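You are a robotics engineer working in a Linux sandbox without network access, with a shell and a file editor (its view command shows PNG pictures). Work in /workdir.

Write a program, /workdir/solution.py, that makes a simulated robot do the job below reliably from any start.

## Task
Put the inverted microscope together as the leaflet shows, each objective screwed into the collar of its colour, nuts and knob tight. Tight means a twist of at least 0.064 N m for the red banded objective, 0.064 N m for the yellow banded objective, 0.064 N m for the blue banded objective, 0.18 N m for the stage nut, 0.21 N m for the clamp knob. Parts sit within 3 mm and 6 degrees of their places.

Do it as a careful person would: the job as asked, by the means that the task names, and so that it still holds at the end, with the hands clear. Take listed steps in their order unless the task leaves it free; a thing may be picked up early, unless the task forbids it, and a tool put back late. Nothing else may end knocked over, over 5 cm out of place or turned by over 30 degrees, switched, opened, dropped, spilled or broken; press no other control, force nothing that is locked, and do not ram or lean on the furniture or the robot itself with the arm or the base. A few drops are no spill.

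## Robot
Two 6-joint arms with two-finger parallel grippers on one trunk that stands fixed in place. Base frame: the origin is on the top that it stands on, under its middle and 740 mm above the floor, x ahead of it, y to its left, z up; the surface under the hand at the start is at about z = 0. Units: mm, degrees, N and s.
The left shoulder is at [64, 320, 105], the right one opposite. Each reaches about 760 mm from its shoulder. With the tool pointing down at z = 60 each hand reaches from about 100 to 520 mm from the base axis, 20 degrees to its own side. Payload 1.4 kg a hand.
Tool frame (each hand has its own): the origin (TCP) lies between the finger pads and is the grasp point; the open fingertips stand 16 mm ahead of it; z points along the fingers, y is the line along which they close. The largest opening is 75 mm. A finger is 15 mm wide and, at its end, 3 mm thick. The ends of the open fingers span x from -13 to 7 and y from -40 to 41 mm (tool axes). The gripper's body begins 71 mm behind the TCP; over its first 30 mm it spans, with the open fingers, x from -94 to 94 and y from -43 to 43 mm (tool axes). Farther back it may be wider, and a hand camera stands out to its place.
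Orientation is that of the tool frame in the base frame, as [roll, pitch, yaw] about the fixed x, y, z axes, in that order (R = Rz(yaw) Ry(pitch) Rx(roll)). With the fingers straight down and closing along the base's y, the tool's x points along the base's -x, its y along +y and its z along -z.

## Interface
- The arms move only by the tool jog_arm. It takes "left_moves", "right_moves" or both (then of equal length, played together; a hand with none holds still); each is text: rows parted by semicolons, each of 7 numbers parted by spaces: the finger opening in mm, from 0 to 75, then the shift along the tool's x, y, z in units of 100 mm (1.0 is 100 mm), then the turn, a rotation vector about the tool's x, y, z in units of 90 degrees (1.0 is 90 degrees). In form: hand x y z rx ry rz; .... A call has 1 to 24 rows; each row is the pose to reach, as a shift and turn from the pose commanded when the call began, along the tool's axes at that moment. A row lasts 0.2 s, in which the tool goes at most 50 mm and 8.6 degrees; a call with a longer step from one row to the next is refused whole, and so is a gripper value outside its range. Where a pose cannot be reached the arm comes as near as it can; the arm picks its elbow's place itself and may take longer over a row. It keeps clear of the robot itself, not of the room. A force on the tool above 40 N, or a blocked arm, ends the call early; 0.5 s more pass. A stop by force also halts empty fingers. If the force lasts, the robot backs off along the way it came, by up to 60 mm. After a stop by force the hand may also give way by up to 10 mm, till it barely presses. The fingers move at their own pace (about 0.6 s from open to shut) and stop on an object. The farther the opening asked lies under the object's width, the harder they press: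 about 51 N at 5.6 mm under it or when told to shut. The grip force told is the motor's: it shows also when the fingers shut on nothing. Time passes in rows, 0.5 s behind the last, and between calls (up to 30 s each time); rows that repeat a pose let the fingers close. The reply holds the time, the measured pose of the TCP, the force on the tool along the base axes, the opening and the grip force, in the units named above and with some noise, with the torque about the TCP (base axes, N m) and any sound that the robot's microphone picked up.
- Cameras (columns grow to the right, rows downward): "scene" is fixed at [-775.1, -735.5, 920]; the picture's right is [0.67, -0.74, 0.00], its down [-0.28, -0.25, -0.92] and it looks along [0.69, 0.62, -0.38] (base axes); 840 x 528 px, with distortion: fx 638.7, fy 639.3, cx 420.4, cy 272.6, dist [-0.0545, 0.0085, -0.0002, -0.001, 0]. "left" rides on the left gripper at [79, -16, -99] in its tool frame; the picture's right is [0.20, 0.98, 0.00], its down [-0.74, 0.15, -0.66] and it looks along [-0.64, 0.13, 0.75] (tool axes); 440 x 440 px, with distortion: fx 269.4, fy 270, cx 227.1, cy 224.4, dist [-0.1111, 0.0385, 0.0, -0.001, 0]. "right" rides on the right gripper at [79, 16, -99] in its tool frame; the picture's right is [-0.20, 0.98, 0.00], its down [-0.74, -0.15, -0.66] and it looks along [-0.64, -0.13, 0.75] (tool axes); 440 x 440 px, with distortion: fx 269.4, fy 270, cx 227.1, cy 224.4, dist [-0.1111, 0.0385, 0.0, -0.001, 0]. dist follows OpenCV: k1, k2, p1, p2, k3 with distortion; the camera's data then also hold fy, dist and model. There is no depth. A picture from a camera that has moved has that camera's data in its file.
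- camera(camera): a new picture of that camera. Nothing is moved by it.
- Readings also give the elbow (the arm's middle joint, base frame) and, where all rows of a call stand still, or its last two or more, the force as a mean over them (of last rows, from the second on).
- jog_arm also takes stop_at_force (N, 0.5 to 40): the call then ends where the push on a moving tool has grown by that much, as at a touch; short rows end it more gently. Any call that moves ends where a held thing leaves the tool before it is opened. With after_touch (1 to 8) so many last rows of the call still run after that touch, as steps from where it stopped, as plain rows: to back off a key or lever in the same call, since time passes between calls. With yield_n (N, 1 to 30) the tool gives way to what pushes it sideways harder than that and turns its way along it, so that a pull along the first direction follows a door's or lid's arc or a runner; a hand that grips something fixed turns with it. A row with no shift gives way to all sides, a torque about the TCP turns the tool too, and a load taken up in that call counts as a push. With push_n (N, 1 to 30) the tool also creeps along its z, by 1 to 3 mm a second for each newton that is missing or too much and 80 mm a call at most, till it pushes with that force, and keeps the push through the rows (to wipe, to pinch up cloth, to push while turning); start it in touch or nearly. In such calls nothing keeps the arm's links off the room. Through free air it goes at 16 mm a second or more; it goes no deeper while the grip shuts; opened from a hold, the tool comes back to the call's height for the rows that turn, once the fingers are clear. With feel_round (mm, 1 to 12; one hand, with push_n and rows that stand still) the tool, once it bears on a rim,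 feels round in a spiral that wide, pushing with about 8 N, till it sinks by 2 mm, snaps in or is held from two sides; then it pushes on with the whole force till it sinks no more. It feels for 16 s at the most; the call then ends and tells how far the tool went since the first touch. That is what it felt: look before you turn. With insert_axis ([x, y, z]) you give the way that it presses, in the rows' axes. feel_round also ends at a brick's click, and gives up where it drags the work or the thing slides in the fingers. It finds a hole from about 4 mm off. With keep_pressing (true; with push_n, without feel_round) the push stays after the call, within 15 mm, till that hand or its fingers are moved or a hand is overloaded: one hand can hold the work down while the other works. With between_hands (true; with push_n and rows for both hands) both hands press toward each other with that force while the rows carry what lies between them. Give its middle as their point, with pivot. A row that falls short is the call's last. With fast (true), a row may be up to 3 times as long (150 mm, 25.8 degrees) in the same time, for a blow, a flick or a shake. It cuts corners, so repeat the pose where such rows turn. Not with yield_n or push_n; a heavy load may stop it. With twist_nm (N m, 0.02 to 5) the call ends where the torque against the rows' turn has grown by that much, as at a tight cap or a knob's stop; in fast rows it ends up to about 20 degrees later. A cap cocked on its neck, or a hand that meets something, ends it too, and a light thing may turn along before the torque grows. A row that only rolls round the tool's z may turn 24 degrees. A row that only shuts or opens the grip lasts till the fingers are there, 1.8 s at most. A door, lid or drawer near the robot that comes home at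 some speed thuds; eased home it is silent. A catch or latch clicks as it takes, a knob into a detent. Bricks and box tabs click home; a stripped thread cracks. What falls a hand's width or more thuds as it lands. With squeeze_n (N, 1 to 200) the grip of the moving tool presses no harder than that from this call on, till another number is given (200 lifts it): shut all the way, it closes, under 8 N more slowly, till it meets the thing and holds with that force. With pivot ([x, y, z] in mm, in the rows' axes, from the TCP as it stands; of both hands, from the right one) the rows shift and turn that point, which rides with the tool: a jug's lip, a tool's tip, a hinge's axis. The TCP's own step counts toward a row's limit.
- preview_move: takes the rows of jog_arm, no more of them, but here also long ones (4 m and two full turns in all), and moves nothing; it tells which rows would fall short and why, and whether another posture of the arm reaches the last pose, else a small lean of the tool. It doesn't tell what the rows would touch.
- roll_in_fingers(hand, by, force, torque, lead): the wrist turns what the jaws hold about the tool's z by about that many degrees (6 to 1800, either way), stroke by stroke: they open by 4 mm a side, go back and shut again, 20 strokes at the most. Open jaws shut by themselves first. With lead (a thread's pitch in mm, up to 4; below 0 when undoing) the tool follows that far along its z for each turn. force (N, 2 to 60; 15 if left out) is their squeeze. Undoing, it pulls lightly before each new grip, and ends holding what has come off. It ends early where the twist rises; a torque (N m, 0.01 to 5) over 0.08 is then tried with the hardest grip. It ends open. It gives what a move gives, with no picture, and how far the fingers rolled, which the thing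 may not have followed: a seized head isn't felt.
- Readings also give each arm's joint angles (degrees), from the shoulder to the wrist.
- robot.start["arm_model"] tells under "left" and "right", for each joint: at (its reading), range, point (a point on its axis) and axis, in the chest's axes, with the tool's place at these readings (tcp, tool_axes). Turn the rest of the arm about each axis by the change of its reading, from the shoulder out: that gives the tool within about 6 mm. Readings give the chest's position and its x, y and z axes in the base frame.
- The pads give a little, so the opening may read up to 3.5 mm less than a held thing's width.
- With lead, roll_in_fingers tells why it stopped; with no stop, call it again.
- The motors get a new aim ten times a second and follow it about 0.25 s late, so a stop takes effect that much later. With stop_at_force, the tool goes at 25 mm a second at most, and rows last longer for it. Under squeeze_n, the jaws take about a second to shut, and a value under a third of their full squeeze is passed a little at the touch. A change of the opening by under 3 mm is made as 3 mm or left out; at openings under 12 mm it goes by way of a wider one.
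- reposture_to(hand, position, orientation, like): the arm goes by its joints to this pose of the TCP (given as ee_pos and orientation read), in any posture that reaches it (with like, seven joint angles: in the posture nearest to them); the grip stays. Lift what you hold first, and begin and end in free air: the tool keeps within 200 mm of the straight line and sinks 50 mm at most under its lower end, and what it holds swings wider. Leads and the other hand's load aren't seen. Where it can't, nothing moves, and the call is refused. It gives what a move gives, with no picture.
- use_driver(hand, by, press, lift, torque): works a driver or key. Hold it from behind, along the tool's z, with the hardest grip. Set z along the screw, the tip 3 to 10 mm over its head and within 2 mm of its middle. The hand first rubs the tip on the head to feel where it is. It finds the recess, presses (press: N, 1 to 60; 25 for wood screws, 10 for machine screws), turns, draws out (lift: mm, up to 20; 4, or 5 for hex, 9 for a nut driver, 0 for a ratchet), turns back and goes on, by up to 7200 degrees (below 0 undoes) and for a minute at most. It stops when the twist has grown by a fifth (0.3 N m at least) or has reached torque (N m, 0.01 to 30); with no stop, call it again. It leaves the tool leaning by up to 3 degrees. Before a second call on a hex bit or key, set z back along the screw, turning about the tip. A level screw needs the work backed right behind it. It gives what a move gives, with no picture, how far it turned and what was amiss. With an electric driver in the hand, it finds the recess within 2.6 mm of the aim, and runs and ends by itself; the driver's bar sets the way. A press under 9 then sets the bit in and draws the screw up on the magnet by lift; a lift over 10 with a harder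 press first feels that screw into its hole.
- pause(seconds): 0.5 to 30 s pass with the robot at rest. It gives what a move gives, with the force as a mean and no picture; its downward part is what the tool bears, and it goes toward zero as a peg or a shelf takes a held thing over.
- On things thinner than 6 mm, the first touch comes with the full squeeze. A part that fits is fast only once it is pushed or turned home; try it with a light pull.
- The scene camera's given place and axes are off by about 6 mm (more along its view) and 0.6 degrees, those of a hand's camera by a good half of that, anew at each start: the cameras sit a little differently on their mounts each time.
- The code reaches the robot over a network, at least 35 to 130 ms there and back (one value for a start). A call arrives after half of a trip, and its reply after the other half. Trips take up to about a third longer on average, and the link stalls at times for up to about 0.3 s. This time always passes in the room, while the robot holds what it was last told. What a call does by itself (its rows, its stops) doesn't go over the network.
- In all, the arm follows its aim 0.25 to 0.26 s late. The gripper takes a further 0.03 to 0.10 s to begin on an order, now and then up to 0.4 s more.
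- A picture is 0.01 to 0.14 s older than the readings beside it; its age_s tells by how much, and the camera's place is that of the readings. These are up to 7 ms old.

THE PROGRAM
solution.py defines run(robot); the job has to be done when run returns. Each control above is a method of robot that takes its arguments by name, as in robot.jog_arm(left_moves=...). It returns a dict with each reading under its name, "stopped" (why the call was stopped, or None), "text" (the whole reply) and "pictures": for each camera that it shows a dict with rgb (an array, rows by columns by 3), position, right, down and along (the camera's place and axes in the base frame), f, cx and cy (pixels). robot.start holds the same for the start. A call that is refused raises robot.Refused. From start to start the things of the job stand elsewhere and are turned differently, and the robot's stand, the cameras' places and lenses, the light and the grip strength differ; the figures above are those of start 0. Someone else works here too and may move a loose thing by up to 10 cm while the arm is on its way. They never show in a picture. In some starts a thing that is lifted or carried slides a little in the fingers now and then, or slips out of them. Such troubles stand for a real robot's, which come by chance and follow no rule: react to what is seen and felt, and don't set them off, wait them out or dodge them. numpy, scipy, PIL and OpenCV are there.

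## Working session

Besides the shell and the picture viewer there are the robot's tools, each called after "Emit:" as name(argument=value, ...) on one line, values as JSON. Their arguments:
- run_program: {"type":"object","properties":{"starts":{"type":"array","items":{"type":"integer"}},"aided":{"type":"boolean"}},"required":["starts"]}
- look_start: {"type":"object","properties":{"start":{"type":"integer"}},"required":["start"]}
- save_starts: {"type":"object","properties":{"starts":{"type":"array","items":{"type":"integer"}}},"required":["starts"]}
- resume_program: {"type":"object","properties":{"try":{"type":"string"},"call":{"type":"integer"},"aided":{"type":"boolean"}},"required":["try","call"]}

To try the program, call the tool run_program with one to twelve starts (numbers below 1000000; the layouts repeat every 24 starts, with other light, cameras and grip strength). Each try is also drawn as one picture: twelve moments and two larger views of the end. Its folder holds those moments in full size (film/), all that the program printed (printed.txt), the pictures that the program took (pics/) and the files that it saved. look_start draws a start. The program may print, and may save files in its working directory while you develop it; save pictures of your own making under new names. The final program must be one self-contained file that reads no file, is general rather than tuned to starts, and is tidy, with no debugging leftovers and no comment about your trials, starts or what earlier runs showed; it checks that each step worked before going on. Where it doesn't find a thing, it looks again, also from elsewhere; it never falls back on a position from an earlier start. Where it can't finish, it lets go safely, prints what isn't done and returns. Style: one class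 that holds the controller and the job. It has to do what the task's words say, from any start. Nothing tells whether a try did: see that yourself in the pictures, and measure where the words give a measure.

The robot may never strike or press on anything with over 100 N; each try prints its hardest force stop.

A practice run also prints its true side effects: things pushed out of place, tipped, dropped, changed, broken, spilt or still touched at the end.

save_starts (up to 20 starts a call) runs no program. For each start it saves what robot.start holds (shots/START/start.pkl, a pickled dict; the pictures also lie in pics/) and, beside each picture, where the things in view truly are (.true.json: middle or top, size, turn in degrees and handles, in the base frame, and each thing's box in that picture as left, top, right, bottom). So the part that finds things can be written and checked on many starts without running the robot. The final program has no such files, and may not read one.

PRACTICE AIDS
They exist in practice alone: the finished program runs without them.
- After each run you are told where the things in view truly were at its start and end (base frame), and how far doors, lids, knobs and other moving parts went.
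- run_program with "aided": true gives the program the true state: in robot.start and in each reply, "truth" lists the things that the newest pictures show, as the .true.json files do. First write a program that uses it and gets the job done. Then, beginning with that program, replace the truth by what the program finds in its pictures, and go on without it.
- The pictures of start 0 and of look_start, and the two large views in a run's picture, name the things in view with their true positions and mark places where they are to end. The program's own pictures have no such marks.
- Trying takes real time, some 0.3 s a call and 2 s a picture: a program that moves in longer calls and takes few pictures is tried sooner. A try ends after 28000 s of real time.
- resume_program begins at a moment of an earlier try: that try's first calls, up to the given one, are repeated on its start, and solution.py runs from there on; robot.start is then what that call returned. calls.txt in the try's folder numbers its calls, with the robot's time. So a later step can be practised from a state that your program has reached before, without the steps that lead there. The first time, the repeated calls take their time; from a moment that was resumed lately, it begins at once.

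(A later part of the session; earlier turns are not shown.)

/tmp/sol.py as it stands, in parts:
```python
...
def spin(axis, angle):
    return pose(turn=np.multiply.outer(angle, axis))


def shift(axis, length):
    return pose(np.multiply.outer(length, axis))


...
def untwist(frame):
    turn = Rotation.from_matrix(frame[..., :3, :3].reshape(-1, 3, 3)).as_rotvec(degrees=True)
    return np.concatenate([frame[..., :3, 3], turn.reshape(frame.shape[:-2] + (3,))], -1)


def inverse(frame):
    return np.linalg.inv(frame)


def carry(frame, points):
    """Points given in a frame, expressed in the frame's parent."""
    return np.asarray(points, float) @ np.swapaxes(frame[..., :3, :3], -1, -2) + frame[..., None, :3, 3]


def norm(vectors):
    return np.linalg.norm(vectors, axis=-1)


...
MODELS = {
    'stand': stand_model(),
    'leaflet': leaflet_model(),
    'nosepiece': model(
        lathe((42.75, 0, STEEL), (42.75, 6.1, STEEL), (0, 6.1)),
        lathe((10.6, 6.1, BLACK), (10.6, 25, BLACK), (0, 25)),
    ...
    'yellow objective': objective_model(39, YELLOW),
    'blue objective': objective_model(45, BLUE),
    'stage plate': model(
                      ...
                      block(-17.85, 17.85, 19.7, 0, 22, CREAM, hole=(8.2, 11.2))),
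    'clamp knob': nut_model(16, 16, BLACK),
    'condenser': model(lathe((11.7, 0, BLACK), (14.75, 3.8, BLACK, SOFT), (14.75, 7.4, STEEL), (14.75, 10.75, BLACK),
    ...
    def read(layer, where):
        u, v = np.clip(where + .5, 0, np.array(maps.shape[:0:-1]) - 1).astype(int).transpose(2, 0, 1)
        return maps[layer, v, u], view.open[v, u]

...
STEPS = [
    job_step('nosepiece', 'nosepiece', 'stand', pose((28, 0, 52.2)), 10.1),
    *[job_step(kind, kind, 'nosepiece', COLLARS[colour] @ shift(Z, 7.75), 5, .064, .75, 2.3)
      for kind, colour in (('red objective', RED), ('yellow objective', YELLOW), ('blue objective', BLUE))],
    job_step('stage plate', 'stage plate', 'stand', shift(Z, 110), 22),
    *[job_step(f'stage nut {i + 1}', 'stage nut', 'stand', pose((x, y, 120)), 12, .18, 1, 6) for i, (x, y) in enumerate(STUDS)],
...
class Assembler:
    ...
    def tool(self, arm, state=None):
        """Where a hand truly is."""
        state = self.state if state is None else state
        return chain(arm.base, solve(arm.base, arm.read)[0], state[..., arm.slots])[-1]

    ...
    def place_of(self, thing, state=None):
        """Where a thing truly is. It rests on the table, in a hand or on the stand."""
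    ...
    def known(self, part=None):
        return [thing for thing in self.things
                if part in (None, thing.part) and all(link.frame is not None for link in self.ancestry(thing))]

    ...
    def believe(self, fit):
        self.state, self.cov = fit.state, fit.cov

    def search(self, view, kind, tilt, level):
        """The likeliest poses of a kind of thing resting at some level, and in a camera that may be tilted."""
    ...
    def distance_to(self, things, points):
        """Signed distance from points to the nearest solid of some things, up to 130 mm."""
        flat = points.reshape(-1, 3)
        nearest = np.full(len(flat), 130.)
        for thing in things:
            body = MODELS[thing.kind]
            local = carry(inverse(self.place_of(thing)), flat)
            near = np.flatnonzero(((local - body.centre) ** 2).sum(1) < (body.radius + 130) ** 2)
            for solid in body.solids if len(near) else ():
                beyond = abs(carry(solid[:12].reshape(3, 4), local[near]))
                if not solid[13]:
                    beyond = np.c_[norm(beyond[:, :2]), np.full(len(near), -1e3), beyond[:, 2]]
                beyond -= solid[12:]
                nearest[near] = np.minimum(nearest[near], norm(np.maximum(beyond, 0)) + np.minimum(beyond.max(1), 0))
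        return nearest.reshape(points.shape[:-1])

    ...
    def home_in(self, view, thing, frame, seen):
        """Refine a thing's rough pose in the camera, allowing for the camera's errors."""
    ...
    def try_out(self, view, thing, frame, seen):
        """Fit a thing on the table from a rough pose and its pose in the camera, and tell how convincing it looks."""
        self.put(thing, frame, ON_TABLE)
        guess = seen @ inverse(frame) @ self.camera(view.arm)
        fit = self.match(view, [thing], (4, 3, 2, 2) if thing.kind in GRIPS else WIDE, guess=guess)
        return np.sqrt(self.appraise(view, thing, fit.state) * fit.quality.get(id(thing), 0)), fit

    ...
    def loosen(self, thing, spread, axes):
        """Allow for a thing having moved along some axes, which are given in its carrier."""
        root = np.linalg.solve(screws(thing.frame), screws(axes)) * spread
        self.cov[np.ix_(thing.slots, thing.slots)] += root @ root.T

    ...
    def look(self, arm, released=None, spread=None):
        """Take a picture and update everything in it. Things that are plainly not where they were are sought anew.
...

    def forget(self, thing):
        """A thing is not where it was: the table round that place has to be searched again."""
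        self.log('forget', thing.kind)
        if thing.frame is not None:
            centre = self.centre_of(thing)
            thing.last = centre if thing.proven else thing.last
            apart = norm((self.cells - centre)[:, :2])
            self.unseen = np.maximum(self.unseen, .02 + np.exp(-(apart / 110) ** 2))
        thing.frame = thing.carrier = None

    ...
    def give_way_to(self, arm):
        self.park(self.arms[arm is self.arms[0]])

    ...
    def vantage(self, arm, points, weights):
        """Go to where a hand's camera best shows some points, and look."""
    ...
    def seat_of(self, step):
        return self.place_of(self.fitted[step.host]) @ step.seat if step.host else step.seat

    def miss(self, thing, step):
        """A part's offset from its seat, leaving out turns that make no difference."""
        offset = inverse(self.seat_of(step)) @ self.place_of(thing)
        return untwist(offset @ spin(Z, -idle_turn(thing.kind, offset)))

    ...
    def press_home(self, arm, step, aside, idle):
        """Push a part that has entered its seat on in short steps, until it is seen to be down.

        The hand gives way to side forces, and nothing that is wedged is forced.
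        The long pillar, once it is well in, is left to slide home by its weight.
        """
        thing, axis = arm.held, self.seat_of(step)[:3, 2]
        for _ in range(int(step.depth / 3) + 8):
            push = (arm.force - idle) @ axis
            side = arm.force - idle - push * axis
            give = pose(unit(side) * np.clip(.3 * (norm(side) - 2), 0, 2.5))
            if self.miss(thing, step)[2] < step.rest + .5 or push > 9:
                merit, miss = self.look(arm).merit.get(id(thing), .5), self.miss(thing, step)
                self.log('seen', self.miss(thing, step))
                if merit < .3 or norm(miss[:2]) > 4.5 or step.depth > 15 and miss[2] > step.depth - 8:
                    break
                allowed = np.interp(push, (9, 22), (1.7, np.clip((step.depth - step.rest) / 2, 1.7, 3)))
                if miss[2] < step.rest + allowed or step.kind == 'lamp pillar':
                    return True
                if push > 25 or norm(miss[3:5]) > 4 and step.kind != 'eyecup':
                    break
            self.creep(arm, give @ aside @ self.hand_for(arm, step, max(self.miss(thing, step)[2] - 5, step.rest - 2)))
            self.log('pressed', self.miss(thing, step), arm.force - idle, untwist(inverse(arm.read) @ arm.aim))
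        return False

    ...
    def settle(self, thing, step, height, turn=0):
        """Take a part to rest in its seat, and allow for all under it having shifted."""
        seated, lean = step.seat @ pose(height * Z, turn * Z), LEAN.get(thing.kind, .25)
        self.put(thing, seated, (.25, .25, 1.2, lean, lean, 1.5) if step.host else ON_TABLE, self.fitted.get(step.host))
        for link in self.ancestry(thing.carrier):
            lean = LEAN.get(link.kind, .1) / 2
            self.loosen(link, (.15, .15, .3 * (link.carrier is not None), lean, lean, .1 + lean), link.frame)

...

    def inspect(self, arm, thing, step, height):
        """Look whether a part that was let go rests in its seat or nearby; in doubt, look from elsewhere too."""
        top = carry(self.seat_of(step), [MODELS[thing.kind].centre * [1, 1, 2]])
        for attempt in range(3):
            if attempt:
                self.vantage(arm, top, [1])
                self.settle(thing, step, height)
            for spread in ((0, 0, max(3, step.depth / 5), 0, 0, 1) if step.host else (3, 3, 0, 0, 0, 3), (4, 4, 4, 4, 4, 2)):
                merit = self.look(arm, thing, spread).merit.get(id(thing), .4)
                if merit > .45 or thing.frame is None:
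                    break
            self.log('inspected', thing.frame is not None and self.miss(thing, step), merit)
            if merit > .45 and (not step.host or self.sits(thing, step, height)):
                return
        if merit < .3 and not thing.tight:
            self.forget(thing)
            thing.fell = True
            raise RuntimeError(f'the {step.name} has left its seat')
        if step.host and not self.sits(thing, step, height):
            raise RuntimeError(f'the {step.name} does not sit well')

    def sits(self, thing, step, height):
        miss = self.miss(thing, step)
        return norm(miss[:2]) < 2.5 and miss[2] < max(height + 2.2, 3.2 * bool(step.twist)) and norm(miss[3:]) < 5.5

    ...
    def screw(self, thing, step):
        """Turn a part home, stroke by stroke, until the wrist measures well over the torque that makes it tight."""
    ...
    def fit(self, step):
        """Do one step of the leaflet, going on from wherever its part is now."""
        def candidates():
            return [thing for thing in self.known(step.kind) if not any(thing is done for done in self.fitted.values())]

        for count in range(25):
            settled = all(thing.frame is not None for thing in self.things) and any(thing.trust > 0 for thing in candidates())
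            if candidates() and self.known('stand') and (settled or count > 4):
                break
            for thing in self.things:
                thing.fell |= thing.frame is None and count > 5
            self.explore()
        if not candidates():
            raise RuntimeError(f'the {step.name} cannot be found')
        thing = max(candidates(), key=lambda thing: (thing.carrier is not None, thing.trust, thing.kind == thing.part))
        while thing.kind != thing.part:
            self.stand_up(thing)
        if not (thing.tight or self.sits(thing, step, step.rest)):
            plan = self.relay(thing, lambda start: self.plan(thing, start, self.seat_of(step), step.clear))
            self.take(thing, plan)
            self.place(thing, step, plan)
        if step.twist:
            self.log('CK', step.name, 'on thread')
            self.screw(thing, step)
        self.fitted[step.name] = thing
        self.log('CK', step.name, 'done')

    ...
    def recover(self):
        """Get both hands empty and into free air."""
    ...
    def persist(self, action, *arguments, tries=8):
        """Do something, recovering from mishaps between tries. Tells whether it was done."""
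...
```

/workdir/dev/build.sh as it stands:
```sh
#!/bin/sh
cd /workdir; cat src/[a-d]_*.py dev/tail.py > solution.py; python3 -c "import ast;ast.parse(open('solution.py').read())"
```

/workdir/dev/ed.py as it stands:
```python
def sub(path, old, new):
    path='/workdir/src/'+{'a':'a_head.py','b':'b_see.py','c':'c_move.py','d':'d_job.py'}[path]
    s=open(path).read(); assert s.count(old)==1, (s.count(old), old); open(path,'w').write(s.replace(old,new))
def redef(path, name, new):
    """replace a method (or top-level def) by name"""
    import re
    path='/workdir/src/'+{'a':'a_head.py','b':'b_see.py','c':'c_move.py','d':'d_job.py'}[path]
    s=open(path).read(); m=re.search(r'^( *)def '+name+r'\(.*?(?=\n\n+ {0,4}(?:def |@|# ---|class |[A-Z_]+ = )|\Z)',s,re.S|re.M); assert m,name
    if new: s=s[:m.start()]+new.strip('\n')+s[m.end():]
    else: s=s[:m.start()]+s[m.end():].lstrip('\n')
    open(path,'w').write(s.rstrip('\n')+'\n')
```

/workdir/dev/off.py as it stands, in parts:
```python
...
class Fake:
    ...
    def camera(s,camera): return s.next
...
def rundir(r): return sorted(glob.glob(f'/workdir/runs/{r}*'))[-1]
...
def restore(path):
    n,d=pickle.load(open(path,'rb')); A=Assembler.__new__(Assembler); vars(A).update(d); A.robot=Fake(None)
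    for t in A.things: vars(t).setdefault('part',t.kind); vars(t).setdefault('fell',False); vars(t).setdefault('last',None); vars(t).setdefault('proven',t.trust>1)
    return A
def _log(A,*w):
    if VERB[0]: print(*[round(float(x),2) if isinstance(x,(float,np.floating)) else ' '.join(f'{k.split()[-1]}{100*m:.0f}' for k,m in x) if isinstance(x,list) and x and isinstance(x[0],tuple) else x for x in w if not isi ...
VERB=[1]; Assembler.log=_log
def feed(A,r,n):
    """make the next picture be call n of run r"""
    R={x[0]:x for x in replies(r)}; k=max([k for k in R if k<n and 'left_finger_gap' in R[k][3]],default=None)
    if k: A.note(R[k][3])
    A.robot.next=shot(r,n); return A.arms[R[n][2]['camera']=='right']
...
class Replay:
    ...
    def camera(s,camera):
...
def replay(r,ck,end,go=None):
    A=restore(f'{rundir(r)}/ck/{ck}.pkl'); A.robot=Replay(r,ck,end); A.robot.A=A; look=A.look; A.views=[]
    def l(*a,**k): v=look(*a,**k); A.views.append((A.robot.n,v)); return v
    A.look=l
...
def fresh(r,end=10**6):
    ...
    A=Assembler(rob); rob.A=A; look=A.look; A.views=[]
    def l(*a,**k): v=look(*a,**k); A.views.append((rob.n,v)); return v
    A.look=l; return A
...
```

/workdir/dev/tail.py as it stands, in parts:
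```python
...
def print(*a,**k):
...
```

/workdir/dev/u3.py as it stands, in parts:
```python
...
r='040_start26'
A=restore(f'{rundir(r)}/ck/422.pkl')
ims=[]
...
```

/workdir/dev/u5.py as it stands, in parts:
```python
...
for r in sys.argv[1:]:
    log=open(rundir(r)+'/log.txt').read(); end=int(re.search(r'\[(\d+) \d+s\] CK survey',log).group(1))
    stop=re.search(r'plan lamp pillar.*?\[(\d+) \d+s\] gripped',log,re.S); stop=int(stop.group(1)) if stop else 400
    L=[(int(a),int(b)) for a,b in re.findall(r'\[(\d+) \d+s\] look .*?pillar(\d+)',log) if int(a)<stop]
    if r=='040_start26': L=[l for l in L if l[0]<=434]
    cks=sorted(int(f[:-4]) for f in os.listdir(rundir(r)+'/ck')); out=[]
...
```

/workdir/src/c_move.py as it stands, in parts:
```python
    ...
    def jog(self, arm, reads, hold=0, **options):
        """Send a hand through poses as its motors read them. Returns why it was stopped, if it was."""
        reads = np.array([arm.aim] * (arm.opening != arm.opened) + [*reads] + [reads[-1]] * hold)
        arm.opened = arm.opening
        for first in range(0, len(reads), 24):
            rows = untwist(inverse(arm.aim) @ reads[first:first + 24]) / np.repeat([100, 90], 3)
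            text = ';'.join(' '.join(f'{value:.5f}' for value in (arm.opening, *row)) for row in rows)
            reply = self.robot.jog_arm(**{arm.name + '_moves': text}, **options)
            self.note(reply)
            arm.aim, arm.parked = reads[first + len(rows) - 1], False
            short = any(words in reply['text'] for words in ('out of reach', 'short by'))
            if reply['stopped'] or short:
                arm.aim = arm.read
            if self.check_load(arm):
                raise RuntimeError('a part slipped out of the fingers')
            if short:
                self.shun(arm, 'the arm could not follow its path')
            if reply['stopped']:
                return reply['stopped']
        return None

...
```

```bash
cd /workdir/dev; cat > /tmp/e2.py <<'EOF'
from ed import *
sub('b','''        for thing in things:
            merit = view.merit.get(id(thing), .5)
''','''        for thing in things:
            if thing.kind == 'lamp pillar' and thing.carrier is None and view.merit.get(id(thing), 1) < .82:
                self.check_heading(view, thing)
            merit = view.merit.get(id(thing), .5)
''')
sub('b','''    def forget(self, thing):''','''    def check_heading(self, view, thing):
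        """Fit a nearly square thing afresh, as it is and a quarter turn round, and turn it if that fits clearly better."""
        kept, frame, here = Record(state=self.state.copy(), cov=self.cov.copy()), thing.frame, self.place_of(thing)
        (plain, _), (turned, fit) = (
            self.try_out(view, thing, rough, self.home_in(view, thing, rough, inverse(self.camera(view.arm)) @ rough))
            for rough in here @ spin(Z, [0, 90]))
        if turned > max(plain + .07, .6):
            self.log('turned', thing.kind, plain, turned)
            view.merit[id(thing)] = turned
        else:
            thing.frame, fit = frame, kept
        self.believe(fit)

    def forget(self, thing):''')
sub('d','norm(miss[:2]) > 4.5 or','norm(miss[:2]) > 6 or')
sub('d','''    def inspect(self, arm, thing, step, height):''','''    def inspect(self, arm, thing, step, height, least_merit=.3):''')
sub('d','''        if merit < .3 and not thing.tight:''','''        if merit < least_merit and not thing.tight:''')
sub('d','''    def sits(self, thing, step, height):''','''    def seek_in_seat(self, step):
        """Look whether a part that was lost right over its seat has dropped into it."""
        arm, seat = self.arms[0], self.seat_of(step)
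        for thing in self.things:
            lost = thing.part == step.kind and thing.frame is None and thing.last is not None
            if lost and norm((thing.last - seat[:3, 3])[:2]) < 50:
                thing.kind, thing.last, thing.proven = thing.part, None, False
                self.settle(thing, step, step.rest)
                self.give_way_to(arm)
                self.vantage(arm, carry(seat, [MODELS[thing.kind].centre]), [1])
                self.inspect(arm, thing, step, step.rest, .46)

    def sits(self, thing, step, height):''')
sub('d','''        for count in range(25):
            settled''','''        if self.known('stand'):
            self.seek_in_seat(step)
        for count in range(25):
            settled''')
EOF
PYTHONPATH=. python3 /tmp/e2.py
sed -i "s/    return A\ndef _log/XX/" off.py
python3 - <<'EOF'
s=open('/workdir/dev/off.py').read()
s=s.replace("vars(t).setdefault('proven',t.trust>1)\n","vars(t).setdefault('proven',t.trust>1)\n    for a in A.arms: vars(a).setdefault('entry',shift(Z,60)@A.tool(a))\n",1)
open('/workdir/dev/off.py','w').write(s)
EOF
cat > u6.py <<'EOF'
from off import *
r='040_start26'
A=restore(f'{rundir(r)}/ck/422.pkl')
for n in (425,428,432,434):
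    t=time.process_time(); A.look(feed(A,r,n)); print(round(time.process_time()-t,1))
A=replay('040_start24',28 if 0 else sorted(int(f[:-4]) for f in os.listdir(rundir('040_start24')+'/ck'))[0],130)
EOF
python3 u6.py 2>&1 | cut -c1-200 | head -90; grep -nE "CK" ../runs/040_start31/log.txt | head -20
```

```text
look right 256/340 s8 nosepiece61 objective58 plate67 nut33 pillar53 arm85 filter73
turned lamp pillar 0.66 0.75
5.8
look right 157/227 s17 pillar63 arm65 filter40
2.2
look right 224/236 s8 pillar90 arm82
1.4
look right 289/323 s9 pillar72 arm82
2.1
plan nosepiece left cost 16.36 pitch 0 width 21.2 skew 0 [ 59.  13. 112.  56.  -1.   1.]
travel left [[-26.  28.  66.  67. -14.  30.]
 [ 27.  10.  85.  62. -14.  37.]
 [ 59.  10. 100.  71.  -1.   1.]] 12 [45.   40.89] 20
look left 524/595 s8 nosepiece79 objective75 objective62 objective56 ring66 housing83 eyepiece73 eyecup84
look left 380/449 s5 nosepiece70 objective73 objective61 ring67 eyepiece85
gripped 20.8 21.2 [-0.25 -0.35 -0.13 -0.02  0.11  0.02] 51.1
look left 462/531 s5 nosepiece72 objective75 objective67 ring60 housing79 eyecup86 eyecup76
in hand [-0.12  0.04 -0.27 -0.19 -0.06 -0.02] 20.8 [-0.3  0.9 -3.5]
travel left [[ 60.  10. 101.  70.  -1.   1.]
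 [ 37.  -6.  94.  80.  -1. -11.]
 [ 11.  -7. 100.  73.  -4. -48.]
 [ -1.   6. 102.  73.  -1. -67.]] 72 [21.47 19.22] 20
look left 522/598 s4 stand82 nosepiece69 objective78
CK nosepiece brought
look left 530/614 s3 stand81 nosepiece68
lined [-0.17 -0.38 16.88 -0.06  0.34  0.14]
  above [-0.78  0.29 10.46 -0.01  0.17  0.21] [ 3.2 -0.5 -0.4]
pecked [0. 0. 0.] [-1.15 -0.28  6.95 -0.02  0.18 -0.19] [-0.2 -0.4 -0.1]
pressed [-0.49  0.18  1.95 -0.11  0.23 -0.19] [-2.8  0.2 -0.5] [ 1.33 -0.43  0.87  0.33  0.28 -0.38]
pressed [-0.46 -0.35 -1.36 -0.11  0.22  0.01] [-1.9  0.3  5.6] [ 1.55 -0.67  1.51  0.54  0.42 -0.37]
look left 528/618 s2 stand81 nosepiece69
seen [-0.12 -0.16 -0.98 -0.    0.47  0.01]
look left 269/311 s3 nosepiece70
inspected [-0.13  0.24 -0.97  0.06  0.3  -0.19] 0.7
CK nosepiece done
plan red objective left cost 16.21 pitch 7 width 22.5 skew 0 [ 77.  -6. 129.  50.  -0.  -3.]
travel left [[ -1.   6. 101.  74.  -1. -67.]
 [ 39. -10. 101.  82.  -2. -30.]
 [ 77.  -9. 117.  66.  -0.  -4.]] 18 [17.73 44.73] 20
look left 167/201 s2 objective62 objective72 objective73 eyepiece76
look left 102/130 s3 objective69 eyepiece68
gripped 21.0 22.5 [ 0.32 -1.33 -1.09  0.22 -0.04  0.14] 51.1
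look left 210/238 s3 objective75 objective79 objective75 eyepiece77
in hand [ 0.74  0.12 -1.16  0.3   0.6  -0.03] 20.8 [-0.7  1.4 -2.9]
travel left [[ 77.  -9. 118.  65.   0.  -4.]
 [ 23. -19. 104.  71.   3.   7.]
 [ -7.   3. 104.  69.  -6.  47.]] 33 [21.94  9.41] 20
look left 625/698 s21 stand86 nosepiece73 objective72 plate78 nut65 pillar83 arm81
CK red objective brought
look left 602/666 s6 stand87 nosepiece73 objective73 plate78 nut67 pillar76 arm73
lined [-1.52  0.29 11.46 -0.08  0.46 -0.  ]
  above [-1.68 -0.33  8.19 -0.02  0.46  0.  ] [-0.7 -0.4  1. ]
pecked [0. 0. 0.] [-0.06  0.38  2.58  0.09 -0.16 -0.  ] [ 1.1 -0.3  7.4]
look left 583/651 s8 stand86 nosepiece72 objective69 plate78 pillar78
seen [ 0.49  0.37  3.03 -0.07  0.19 -0.  ]
look left 61/67 s1 objective68
inspected [0.08 0.11 2.46 0.02 0.11 0.  ] 0.68
CK red objective on thread
strokes left 45.81 pitch 7 stroke 210
travel left [[ -7.   3. 101.  72.  -6.  47.]
 [  1.  -1. 103.  80.   6. -89.]
 [  1.   1. 103.  78.   6. -95.]] 3 [10.25 12.4 ] 20
look left 680/785 s11 stand85 nosepiece71 objective70 objective67 condenser81 housing81
look left 647/764 s3 stand83 nosepiece68 objective70 condenser80 housing82
stroke 0 197 2.43 [-0.15  0.1   2.26] [0.9 0.3 4.6] 0.05 21.6
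stroke 1 394 2.02 [-0.58 -0.68  0.88] [2.8 0.1 1.2] 0.04 21.2
stroke 2 592 1.61 [-0.51 -0.27  0.79] [3.7 0.4 1.8] 0.07 21.2
look left 488/743 s15 stand84 nosepiece48 objective42 condenser79 housing82
  seen [-0.05 -0.04  1.03 -0.03  0.37 -0.  ]
stroke 3 789 1.03 [-0.64  0.3  -0.03] [-2.8  0.9 -0.5] 0.03 21.2
stroke 4 986 0.62 [-0.8   0.83  0.38] [2.7 0.5 1.9] 0.05 21.4
stroke 5 1073 0.21 [-0.14 -0.    0.54] [-0.1 -0.5  1.1] -0.11 21.4
   tighten 88.36 [-0.02  0.02  0.02]
   tighten 89.87 [ 0.05 -0.03  0.14]
   tighten 91.98 [ 0.02 -0.08  0.13]
   tighten 93.98 [-0.02 -0.01  0.14]
   tighten 95.49 [ 0.08 -0.05  0.21]
   tighten 98.09 [ 0.02 -0.02  0.23]
CK red objective tight
look left 50/62 s21 objective60
inspected [-0.12 -0.03  1.26  0.03  0.4   0.  ] 0.6
CK red objective done
plan yellow objective left cost 14.14 pitch 14 width 22.5 skew 0 [67. 27. 89. 50. -0.  1.]
travel left [[ -3.   4. 101.  69.  -1.  -2.]
 [ 13.   1.  86.  70.  -2.  -4.]
 [ 67.  26.  77.  65.  -0.   1.]] 12 [10.62 43.71] 20
look left 263/285 s4 objective69 knob82 eyepiece78 eyecup78 eyecup86
look left 262/313 s5 objective68 knob84 eyepiece72 eyecup74
gripped 21.0 22.5 [ 1.98  0.22  0.5  -0.    0.13 -0.18] 50.9
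slip yellow objective [-1.49  0.01 -1.35  0.02  0.28  0.03] 1.85
59:[48 123s] CK survey
69:[60 160s] CK nosepiece brought
80:[71 174s] CK nosepiece done
90:[81 192s] CK TROUBLE a part slipped out of the fingers
107:[99 238s] CK yellow objective brought
112:[106 249s] CK yellow objective relayed
123:[117 282s] CK yellow objective brought
128:[124 293s] CK yellow objective relayed
140:[135 326s] CK yellow objective brought
145:[142 337s] CK yellow objective relayed
156:[152 369s] CK yellow objective brought
161:[159 380s] CK yellow objective relayed
162:[159 380s] CK TROUBLE there is no grip for the red objective on its side
174:[172 416s] CK yellow objective brought
179:[179 427s] CK yellow objective relayed
190:[189 458s] CK yellow objective brought
195:[196 469s] CK yellow objective relayed
206:[206 501s] CK yellow objective brought
211:[213 512s] CK yellow objective relayed
222:[223 545s] CK yellow objective brought
```

```bash
cd /workdir; echo "/workdir/runs/040_start31/ck/81.pkl /workdir/dev/go5.py" > dev/resume.txt; cat dev/go.py dev/go4.py; cat > dev/go5.py <<'EOF'
A.recover()
A.persist(A.fit, [s for s in STEPS if s.name not in A.fitted][0], tries=4)
EOF
sh dev/build.sh
```

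```text
for st in STEPS:
    if st.name not in A.fitted and not A.persist(A.fit,st,tries=1): break
for st in STEPS:
    if st.name not in A.fitted and not A.persist(A.fit,st,tries=2): break
```

Emit:
resume_program(try="040_start31", call=81)

```text
start 31: the program ran to its end; ended at 204 s after 7 calls; force stops 0; side effects: none; picture: runs/042_start31/film.png
truly, at the start (base frame, mm): microscope stand middle [252.0, 293.0, 66.0], turned -83.0 degrees; nosepiece middle [233.0, 533.0, 13.0], turned -69.0 degrees; stage plate middle [229.0, 3.0, 5.0], turned -90.0 degrees; dish ring middle [366.0, 531.0, 9.0], turned -75.0 degrees; culture dish middle [291.0, -140.0, 7.0], turned -119.0 degrees; lamp pillar middle [385.0, -33.0, 91.0], turned -81.0 degrees; lamp arm middle [470.0, -64.0, 11.0], turned -99.0 degrees; condenser middle [422.0, 436.0, 24.0], turned -73.0 degrees; light filter middle [160.0, -150.0, 7.0], turned -78.0 degrees; lamp housing middle [482.0, 572.0, 25.0], turned -97.0 degrees; eyepiece middle [260.0, 627.0, 27.0], turned -89.0 degrees; eyecup middle [319.0, 645.0, 10.0], turned -74.0 degrees; eyepiece middle [556.0, 631.0, 27.0], turned -98.0 degrees; eyecup middle [317.0, 713.0, 10.0], turned -75.0 degrees; red banded objective middle [144.0, 502.0, 17.0], turned -92.0 degrees; yellow banded objective middle [141.0, 566.0, 20.0], turned -58.0 degrees
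truly, at the end (base frame, mm): microscope stand middle [252.0, 293.0, 66.0], turned -83.0 degrees; nosepiece middle [256.0, 257.0, 65.0], turned -83.0 degrees; stage plate middle [229.0, 3.0, 5.0], turned -90.0 degrees; dish ring middle [366.0, 531.0, 9.0], turned -75.0 degrees; culture dish middle [291.0, -140.0, 7.0], turned -119.0 degrees; lamp pillar middle [385.0, -33.0, 91.0], turned -81.0 degrees; lamp arm middle [470.0, -64.0, 11.0], turned -99.0 degrees; condenser middle [422.0, 436.0, 24.0], turned -73.0 degrees; light filter middle [160.0, -150.0, 7.0], turned -78.0 degrees; lamp housing middle [482.0, 572.0, 25.0], turned -97.0 degrees; eyepiece middle [260.0, 627.0, 27.0], turned -89.0 degrees; eyecup middle [319.0, 645.0, 10.0], turned -74.0 degrees; eyepiece middle [556.0, 631.0, 27.0], turned -98.0 degrees; eyecup middle [317.0, 713.0, 10.0], turned -75.0 degrees; red banded objective middle [168.0, 475.0, 11.0], turned -138.0 degrees; yellow banded objective middle [141.0, 566.0, 20.0], turned -58.0 degrees
             ~~~~~~~~~~^~~~~~~~~~~~~~~~~~~~~~~~~~~~~
TypeError: can't multiply sequence by non-int of type 'numpy.bool'

real time 18 cpu 7
```

```bash
cd /workdir; tail -30 runs/042_start31/log.txt | grep -v END | cut -c1-200; grep -n "\] \* (" src/*.py; cd dev; python3 - <<'EOF'
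from ed import *
sub('c','[arm.aim] * (arm.opening != arm.opened)','[arm.aim] * int(arm.opening != arm.opened)')
EOF
sh build.sh
```

```text
       ~~~~~~~~~~~^^^^^^^^^^^^^^^^^^^^^^^^^^^^^^^^^^^^^^^^^^^^^^^^^^^^^^^^^^^^^^^^^^^^^^^^^^^^^
  File "solution.py", line 1236, in follow
    return self.jog(arm, tools[index] @ twist(steps[index] * (place - index)[:, None]), hold, **options)
           ~~~~~~~~^^^^^^^^^^^^^^^^^^^^^^^^^^^^^^^^^^^^^^^^^^^^^^^^^^^^^^^^^^^^^^^^^^^^^^^^^^^^^^^^^^^^^
  File "solution.py", line 1195, in jog
    reads = np.array([arm.aim] * (arm.opening != arm.opened) + [*reads] + [reads[-1]] * hold)
                     ~~~~~~~~~~^~~~~~~~~~~~~~~~~~~~~~~~~~~~~
TypeError: can't multiply sequence by non-int of type 'numpy.bool'

src/b_see.py:306:        for stage, reach in enumerate([None] * (guess is not None) + list(reaches)):
src/b_see.py:529:        agreement = sum(fit.extent[id(thing)] * (fit.quality[id(thing)] - .5) for thing in things
src/c_move.py:16:        reads = np.array([arm.aim] * (arm.opening != arm.opened) + [*reads] + [reads[-1]] * hold)
src/c_move.py:57:        return self.jog(arm, tools[index] @ twist(steps[index] * (place - index)[:, None]), hold, **options)
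src/c_move.py:84:        balls = np.vstack([hand_balls(gap, arm.mount)] + [held] * (held is not None))
src/c_move.py:182:        value = arm.inner[v, u] * (local[..., 2] > 60) * np.clip(1.7 - norm(local) / 300, 0, 1) * np.clip(3 * steep - .6, 0, 1)
```

Emit:
resume_program(try="040_start31", call=81)

```text
start 31: the program ran to its end; ended at 411 s after 99 calls; force stops 0; side effects: none; picture: runs/043_start31/film.png
truly, at the start (base frame, mm): microscope stand middle [252.0, 293.0, 66.0], turned -83.0 degrees; nosepiece middle [233.0, 533.0, 13.0], turned -69.0 degrees; stage plate middle [229.0, 3.0, 5.0], turned -90.0 degrees; dish ring middle [366.0, 531.0, 9.0], turned -75.0 degrees; culture dish middle [291.0, -140.0, 7.0], turned -119.0 degrees; lamp pillar middle [385.0, -33.0, 91.0], turned -81.0 degrees; lamp arm middle [470.0, -64.0, 11.0], turned -99.0 degrees; condenser middle [422.0, 436.0, 24.0], turned -73.0 degrees; light filter middle [160.0, -150.0, 7.0], turned -78.0 degrees; lamp housing middle [482.0, 572.0, 25.0], turned -97.0 degrees; eyepiece middle [260.0, 627.0, 27.0], turned -89.0 degrees; eyecup middle [319.0, 645.0, 10.0], turned -74.0 degrees; eyepiece middle [556.0, 631.0, 27.0], turned -98.0 degrees; eyecup middle [317.0, 713.0, 10.0], turned -75.0 degrees; red banded objective middle [144.0, 502.0, 17.0], turned -92.0 degrees; yellow banded objective middle [141.0, 566.0, 20.0], turned -58.0 degrees
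truly, at the end (base frame, mm): microscope stand middle [252.0, 293.0, 66.0], turned -83.0 degrees; nosepiece middle [256.0, 257.0, 65.0], turned -85.0 degrees; stage plate middle [229.0, 3.0, 5.0], turned -90.0 degrees; dish ring middle [366.0, 531.0, 9.0], turned -75.0 degrees; culture dish middle [291.0, -140.0, 7.0], turned -119.0 degrees; lamp pillar middle [385.0, -33.0, 91.0], turned -81.0 degrees; lamp arm middle [470.0, -64.0, 11.0], turned -99.0 degrees; condenser middle [422.0, 436.0, 24.0], turned -73.0 degrees; light filter middle [160.0, -150.0, 7.0], turned -78.0 degrees; lamp housing middle [482.0, 572.0, 25.0], turned -97.0 degrees; eyepiece middle [260.0, 627.0, 27.0], turned -89.0 degrees; eyecup middle [319.0, 645.0, 10.0], turned -74.0 degrees; eyecup middle [317.0, 713.0, 10.0], turned -75.0 degrees; red banded objective middle [254.0, 285.0, 77.0], turned 148.0 degrees; yellow banded objective middle [141.0, 566.0, 20.0], turned -58.0 degrees; blue banded objective middle [130.0, 628.0, 23.0], turned -110.0 degrees
real time 315 cpu 34
```

```bash
cd /workdir; grep -vE "END|travel|stroke|tighten" runs/043_start31/log.txt | cut -c1-200
```

```text
resumed ['/workdir/runs/040_start31/ck/81.pkl', '/workdir/dev/go5.py']
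[86 199s] look left 169/223 s3 yellow72 blue74 ring70
[86 199s] FOUND red objective on its side 0.73 [160.84 471.67  -0.01 131.24] ['red objective on its side 0.73', 'red objective on its side 0.73']
[88 204s] look left 346/385 s5 red~75 yellow72 blue78 ring71 knob86 housing80 eyepiece76
[88 204s] relay red objective on its side [220.01 540.01   0.     0.     0.    31.98] inf 9.07
[88 204s] plan red objective on its side left cost 54.02 pitch 0 width 33.0 skew 0 [ 57.  -1. 130.  49.   2.  14.]
[90 209s] look left 298/374 s2 stand57 red~75 yellow74 blue72 eyepiece70 eyecup78
[92 214s] look left 183/215 s3 red~65 yellow68 blue82
[95 219s] gripped 32.8 33.0 [-3.54  0.7  -0.7  -0.1  -0.73  0.17] 17.4
[97 221s] look left 240/326 s4 red~75 yellow66 blue71 eyepiece65 eyecup75
[97 221s] in hand [-3.18 -0.1  -1.39  0.17 -0.98  0.37] 32.8 [-0.1  1.1 -1.9]
[100 229s] look left 398/457 s5 red~67 yellow61 ring71 housing79 eyepiece79 eyecup82
[100 229s] CK red objective on its side brought
[102 233s] look left 270/323 s4 red~70 yellow67 ring72 housing84 eyepiece73
[102 233s] lined [ 0.7   0.51  7.27 -0.18  0.43  0.1 ]
[107 240s] slip red objective on its side [ 1.52 -3.45 -0.   -0.   -0.    1.28] 1.37
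[107 240s] look left 64/65 s0 red~80
[107 240s] inspected [ 1.39 -3.55  0.01 -0.    0.01  0.09] 0.8
[107 240s] CK red objective on its side relayed
[107 240s] plan red objective on its side left cost 8.94 pitch 45 width 22.5 skew 0 [ 66. -16. 152.   3. -21.  24.]
[110 247s] look left 400/477 s4 red~73 yellow77 ring72 knob75 condenser72 housing79 eyepiece63 eyepiece74 eyecup83 eyecup82
[112 251s] look left 261/305 s2 red~70 yellow69 ring79 knob66 housing73 eyepiece83 eyecup76 eyecup69
[114 255s] gripped 20.9 22.5 [-0.31 -0.15  0.31 -0.23  0.26  0.26] 58.2
[116 257s] look left 362/437 s3 red~69 yellow77 ring67 knob77 condenser74 housing77 eyepiece65 eyepiece76 eyecup82 eyecup84
[116 257s] in hand [ 0.24 -0.01 -0.7  -0.18  0.39 -0.18] 20.9 [ 0.9  0.  -2.9]
[116 257s] set down -5 17.32
[120 270s] look left 231/312 s7 stand68 red66 yellow62 blue71 eyepiece70
[120 270s] CK red objective brought
[122 275s] look left 89/108 s1 red64 yellow68
[122 275s] lined [-0.5   0.72  9.3   0.26 -4.76  0.  ]
[127 282s] slip red objective [-4.72  2.11  0.   -0.   -0.   -1.18] 1.39
[127 282s] look left 10/14 s0 red67
[127 282s] inspected [-4.97  2.26 -0.   -0.   -0.   -0.  ] 0.67
[127 282s] CK red objective tipped
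[127 282s] plan red objective left cost 15.56 pitch 0 width 22.5 skew 0 [ 68.  -1. 126.  53.   2.  -5.]
[129 288s] look left 184/233 s3 red60 yellow66 blue67 ring68 knob90 eyecup83
[131 292s] look left 98/110 s1 red66 yellow70
[133 296s] gripped 20.9 22.5 [ 0.1  -0.97 -0.23 -0.02  0.03 -0.25] 57.7
[135 298s] look left 186/230 s1 red71 ring68 knob74 eyepiece64 eyecup83
[135 298s] in hand [ 0.33  0.11 -0.61 -0.3   0.24  0.  ] 20.9 [ 0.6  0.1 -3.2]
[138 311s] look left 518/580 s5 stand88 nosepiece73 red66 plate77 nut75
[138 311s] CK red objective brought
[140 313s] look left 518/576 s3 stand89 nosepiece72 red65 plate78 nut72
[140 313s] lined [-0.61  0.45 12.09 -0.15  0.12 -0.  ]
[141 316s]   above [-0.69 -0.18  7.71  0.21 -0.    0.  ] [-1.4  0.1 -0.7]
[142 318s] pecked [0. 0. 0.] [-0.02  0.06  2.86 -0.1   0.02 -0.  ] [ 1.6 -0.4  8.2]
[143 320s] pressed [ 0.25  0.15  2.34 -0.22  0.09  0.  ] [ 3.4 -3.2 19.6] [-0.55  0.4   3.97  0.28  0.18  0.1 ]
[144 320s] look left 493/560 s14 stand89 nosepiece66 red60 plate77 nut72
[144 320s] seen [ 0.29  0.21  3.05 -0.55  0.5   0.  ]
[148 325s] look left 49/53 s0 red64
[148 325s] inspected [-0.05  0.06  2.36  0.03  0.07 -0.  ] 0.64
[148 325s] CK red objective on thread
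[151 333s] look left 615/722 s7 stand80 nosepiece73 red65 ring72 condenser77
[153 336s] look left 588/706 s4 stand77 nosepiece70 red71 ring75 condenser84
[161 364s] look left 479/714 s11 stand78 nosepiece53 red47 ring72 condenser83
[161 364s]   seen [-0.   -0.07  1.18  0.04  0.23  0.  ]
   [168] TEXT ['stopped in row 15 (left hand): the torque grew by the amount asked; the commanded pose is now the measured one']
[173 401s] CK red objective tight
[177 405s] slip red objective [ 0.   -0.    3.47 -0.    0.    0.01] 1.28
[177 405s] look left 47/59 s0 red60
[177 405s] inspected [-0.07 -0.11  3.21 -0.04  0.26  0.  ] 0.6
[179 410s] look left 478/689 s2 stand80 nosepiece46 red28 yellow62 blue62 ring74 condenser70
[180 410s] look left 43/56 s12 red63
[180 410s] inspected [-0.15 -0.71  0.84  0.31 -0.05 -0.  ] 0.63
[180 410s] CK red objective done
```

```bash
cd /workdir/dev; cat > u7.py <<'EOF'
from off import *
VERB[0]=0
import re
for r in sys.argv[1:]:
  log=open(rundir(r)+'/log.txt').read()
  for kind in ('red objective','yellow objective','blue objective'):
    a=re.search(r'\[(\d+) \d+s\] CK '+kind+' on thread',log); b=re.search(r'\[(\d+) \d+s\] CK '+kind+' done',log)
    if not(a and b): continue
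    for s in (0,1.2):
        def go(A):
            step=[x for x in STEPS if x.name==kind][0]; th=A.known(kind)[0]; look=A.look
            def l(arm,*a,**k):
                if s and arm.way_out is not None and not arm.held: A.loosen(th.carrier,(.2,.2,0,.1,.1,s),th.carrier.frame)
                return look(arm,*a,**k)
            A.look=l; A.screw(th,step)
        try: A=replay(r,int(a.group(1)),int(b.group(1)),go)
        except Exception as e: print(r,kind,repr(e)); continue
        N=A.known('nosepiece')[0]; T=A.known(kind)[0]
        print(r,kind[:3],s,[f"{100*v.merit.get(id(N),0):.0f}/{100*v.merit.get(id(T),0):.0f}" for n,v in A.views],untwist(inverse(A.place_of(N.carrier))@A.place_of(N)),A.miss(T,[x for x in STEPS if x.name==kind][0])[:3])
EOF
export OMP_NUM_THREADS=1 OPENBLAS_NUM_THREADS=1
(python3 u7.py 040_start24 040_start27 040_start30 > /tmp/a.txt 2>&1 &
sleep 2; python3 u7.py 040_start32 040_start34 040_start38 > /tmp/b.txt 2>&1; wait); cat /tmp/a.txt /tmp/b.txt
```

```text
040_start24 red 0 ['71/70', '68/70', '48/42', '0/60'] [28.08 -0.05 51.85  0.09  0.17 -0.74] [-0.12 -0.03  1.26]
040_start24 red 1.2 ['71/70', '69/70', '69/68', '0/64'] [28.03  0.18 51.62  0.19  0.22 -2.34] [-0.02 -0.07  0.47]
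040_start24 yel 0 ['78/67', '76/66', '72/62', '0/40', '0/65'] [28.02  0.04 51.65  0.15  0.03 -0.3 ] [ 0.31 -0.71  0.23]
040_start24 yel 1.2 ['78/66', '76/66', '78/61', '0/63'] [27.91  0.17 51.45  0.3  -0.06 -2.27] [ 0.22 -0.06  0.68]
040_start24 blu 0 ['63/74', '61/74', '52/69', '50/71', '0/68'] [27.7   0.09 51.43  0.11  0.01 -0.74] [ 0.08 -0.04  1.61]
040_start24 blu 1.2 ['64/73', '62/73', '62/70', '59/73', '0/73'] [27.88  0.11 51.31 -0.01 -0.32 -1.87] [ 0.07 -0.02  0.47]
040_start27 red 0 ['76/63', '76/67', '63/56', '0/61'] [28.1  -0.06 51.57  0.25  0.22 -1.08] [ 0.1  -0.12  1.29]
040_start27 red 1.2 ['76/64', '76/66', '74/64', '0/65'] [28.15  0.04 51.67  0.16  0.2  -2.42] [ 0.12 -0.13  0.49]
040_start27 yel 0 ['79/68', '79/69', '66/60', '0/63'] [27.99 -0.12 51.75  0.2   0.22 -1.08] [ 0.04 -0.05  0.3 ]
040_start27 yel 1.2 ['79/68', '79/68', '79/65', '0/67'] [27.86  0.14 51.55  0.37  0.05 -2.34] [ 0.08 -0.06  0.75]
040_start27 blu 0 ['66/78', '61/71', '58/66', '58/69', '0/73'] [27.78 -0.07 51.6   0.17  0.19 -0.73] [-0.06 -0.09  1.06]
040_start27 blu 1.2 ['66/77', '61/73', '64/66', '64/69', '0/77'] [28.05  0.18 51.64  0.3   0.   -2.01] [-0.06 -0.05  0.8 ]
040_start30 red 0 ['72/63', '69/66', '56/53', '0/64'] [28.12  0.08 51.91  0.26  0.14 -1.07] [-0.16 -0.16  0.96]
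040_start30 red 1.2 ['72/64', '70/66', '69/64', '0/64'] [28.15  0.15 51.73  0.31  0.18 -2.17] [-0.07 -0.15  0.34]
040_start30 yel 0 ['76/66', '76/63', '76/64', '0/45'] [27.98  0.08 51.81  0.28  0.05 -0.43] [ 0.19 -0.06  0.21]
040_start30 yel 1.2 ['76/66', '77/66', '78/63', '0/66'] [27.96  0.19 51.67  0.32  0.02 -1.86] [ 0.18 -0.1   0.48]
040_start30 blu 0 ['62/68', '59/70', '47/66', '56/63', '0/68'] [27.8  -0.1  51.78  0.3   0.06 -0.43] [-0.12  0.02  1.01]
040_start30 blu 1.2 ['62/69', '58/70', '58/68', '60/66', '0/69'] [27.87  0.21 51.62  0.33  0.01 -1.6 ] [-0.07  0.11  0.67]
040_start32 red 0 ['74/61', '74/62', '42/34', '0/42', '0/60', '49/61', '0/65'] [28.03  0.03 51.59  0.03  0.3   0.48] [-0.09 -0.95  0.93]
040_start32 red 1.2 ['74/62', '73/63', '74/64', '0/62'] [28.17  0.04 51.59 -0.11  0.2  -2.51] [0.21 0.   0.43]
040_start32 yel 0 ['79/69', '79/71', '80/67', '0/46'] [28.06 -0.17 51.82  0.05  0.2   0.18] [ 0.05 -0.05 -0.01]
040_start32 yel 1.2 ['79/69', '80/71', '80/70', '0/66'] [27.97  0.06 51.58  0.31  0.17 -1.85] [ 0.14 -0.05  0.67]
040_start32 blu 0 ['67/70', '65/69', '51/68', '0/72'] [27.84 -0.07 51.96  0.08  0.14 -0.26] [-0.16 -0.11 -0.58]
040_start32 blu 1.2 ['67/70', '64/71', '64/68', '0/73'] [28.15  0.02 51.86  0.41 -0.12 -1.9 ] [-0.12 -0.14  1.28]
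040_start34 red 0 ['72/62', '70/67', '48/34', '0/63'] [28.25 -0.03 51.79  0.24  0.05 -0.52] [0.01 0.01 2.39]
040_start34 red 1.2 ['73/62', '71/67', '70/64', '0/65'] [28.13  0.08 51.67  0.23  0.12 -2.27] [ 0.03 -0.09  0.57]
040_start34 yel 0 ['75/65', '76/67', '63/65', '0/68'] [27.99  0.1  51.49  0.28  0.02 -1.41] [ 0.12 -0.24  0.67]
040_start34 yel 1.2 ['76/65', '77/66', '75/66', '0/65'] [27.95  0.16 51.28  0.35 -0.14 -2.15] [ 0.17 -0.19  0.91]
040_start34 blu 0 ['65/72', '60/73', '60/68', '54/69', '0/45'] [27.71  0.13 51.33  0.28  0.03 -0.63] [-0.03  0.17  2.02]
040_start34 blu 1.2 ['65/73', '60/74', '61/68', '62/71', '0/74'] [27.74  0.16 51.16  0.28 -0.03 -2.19] [0.07 0.21 1.29]
040_start38 red 0 ['71/60', '70/66', '49/31', '0/63'] [27.97 -0.03 51.8   0.24  0.11 -0.18] [-0.04 -0.06  2.74]
040_start38 red 1.2 ['71/60', '70/65', '69/66', '0/65'] [28.14  0.08 51.61  0.12  0.14 -2.37] [ 0.03 -0.11  0.53]
040_start38 yel 0 ['75/68', '76/67', '62/64', '0/56'] [28.05  0.02 51.52  0.2   0.06 -0.8 ] [ 0.12 -0.16  0.52]
040_start38 yel 1.2 ['76/68', '75/66', '74/67', '0/64'] [27.91  0.11 51.35  0.32 -0.03 -2.14] [ 0.22 -0.12  0.88]
040_start38 blu 0 ['62/79', '56/72', '54/67', '52/67', '0/73'] [27.81  0.05 51.29  0.13  0.   -1.01] [0.1  0.02 1.24]
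040_start38 blu 1.2 ['61/79', '56/71', '59/69', '56/69', '0/72'] [28.    0.26 51.16  0.08 -0.05 -1.92] [0.12 0.07 1.1 ]
```

```bash
cd /workdir/dev; cat > u8.py <<'EOF'
from off import *
VERB[0]=0
import re
for r in sys.argv[1:]:
  log=open(rundir(r)+'/log.txt').read()
  for name,nxt,under in (('stage nut 1','stage nut 2 brought','stage plate'),('clamp knob','condenser brought','lamp arm')):
    a=re.search(r'\[(\d+) \d+s\] CK '+name+' on thread',log); b=re.search(r'\[(\d+) \d+s\] CK '+nxt,log)
    if not(a and b): continue
    for s in (0,1):
        def go(A):
            step=[x for x in STEPS if x.name==name][0]; th=[t for t in A.known(step.kind) if t.carrier is not None][0]; look=A.look; U=A.known(under)[0]; on=[1]
            def l(arm,*a,**k):
                if s and on[0] and arm.way_out is not None and not arm.held:
                    if under=='lamp arm': A.loosen(U,(.15,.15,.2,.3,.3,.4),U.frame); A.loosen(U.carrier,(.1,.1,0,.1,.1,.3),U.carrier.frame)
                    else: A.loosen(U,(.3,.3,.1,.05,.05,.2),U.frame)
                return look(arm,*a,**k)
            A.look=l; A.screw(th,step); on[0]=0; A.fitted[name]=th; A.fit(STEPS[STEPS.index(step)+1])
        try: A=replay(r,int(a.group(1)),int(b.group(1))+2,go)
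        except Exception as e: print(r,name,repr(e)); continue
        N=A.known(under)[0]; S=A.known('stand')[0]
        print(r,name[6:],s,*[f"{100*v.merit.get(id(N),0):.0f}" for n,v in A.views],untwist(inverse(A.place_of(S))@A.place_of(N)))
EOF
export OMP_NUM_THREADS=1 OPENBLAS_NUM_THREADS=1
(python3 u8.py 040_start24 040_start27 040_start30 > /tmp/a.txt 2>&1 &
sleep 2; python3 u8.py 040_start32 040_start34 040_start38 > /tmp/b.txt 2>&1; wait); cat /tmp/a.txt /tmp/b.txt
```

```text
Shell command timed out.
Tool interaction exceeded 880.0 seconds.
```

```bash

```

```text
(no output)
```

```bash
cat /tmp/a.txt /tmp/b.txt; ps aux --sort=-%cpu | head -5; uptime
```

```text
USER       PID %CPU %MEM    VSZ   RSS TTY      STAT START   TIME COMMAND
root        51  0.8  0.0      0     0 ?        S    Jan01  12:43 [kswapd0]
root         1  0.3  0.3  66852 12904 ?        S<Ll Jan01   5:09 /process_api --firecracker-init --addr 0.0.0.0:2024 --max-ws-buffer-size 32768 --block-local-connections --log-vsock-port 5002 --control-vsock-port 5001 --listen-vsock-port 2024 --tcp-readiness-only --auth-required
root     13978  0.1  0.0      0     0 ?        I    02:22   0:02 [kworker/0:1-virtio_vsock]
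 02:46:37 up 23:43,  0 users,  load average: 1.02, 3.27, 2.70
```

```bash
cd /workdir/dev; free -m; df -h /workdir /tmp | cat; export OMP_NUM_THREADS=1 OPENBLAS_NUM_THREADS=1; sed -i 's/A.views.append((A.robot.n,v)); return v/A.views.append((A.robot.n,v)); v.maps={}; return v/; s/A.views.append((rob.n,v)); return v/A.views.append((rob.n,v)); v.maps={}; return v/' off.py; (ulimit -v 2500000; timeout 150 python3 -u u8.py 040_start24 040_start27 2>&1 | tail -20)
```

```text
               total        used        free      shared  buff/cache   available
Mem:            3984         298        3775          13          69        3686
Swap:              0           0           0
Filesystem      Size  Used Avail Use% Mounted on
/dev/vda        252G   23G   59G  28% /
/dev/vda        252G   23G   59G  28% /
040_start24 nut 1 0 76 59 58 56 62 58 63 63 0 0 0 0 67 68 [ -0.33   0.11 109.6   -0.37  -0.05   0.52]
040_start24 nut 1 1 75 59 59 57 61 58 63 63 0 0 0 0 70 71 [ -0.48   0.27 109.31  -0.3   -0.04   0.58]
040_start24 knob 0 39 49 53 51 49 50 50 46 46 57 68 0 0 0 0 58 63 [111.96   0.18 195.2   -0.09  -0.81  -0.03]
040_start24 knob 1 66 75 78 76 68 71 72 65 68 68 69 0 0 0 0 66 70 [112.13  -0.27 195.18  -0.05  -0.59  -0.4 ]
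040_start27 nut 1 0 69 75 80 72 77 73 75 0 0 0 0 76 77 [ -0.78   0.33 109.86  -0.08  -0.04   0.  ]
040_start27 nut 1 1 71 76 78 74 78 75 75 0 0 0 0 77 78 [ -0.8    0.44 109.83  -0.2   -0.13  -0.2 ]
040_start27 knob 0 70 69 73 69 68 69 66 69 66 66 71 70 59 0 0 0 0 31 41 [112.36   0.09 195.43  -0.07  -1.58  -0.1 ]
040_start27 knob 1 70 70 73 69 68 70 67 68 65 65 71 69 71 0 0 0 0 68 72 [112.3   -0.12 195.08  -0.24  -0.33  -0.44]
```

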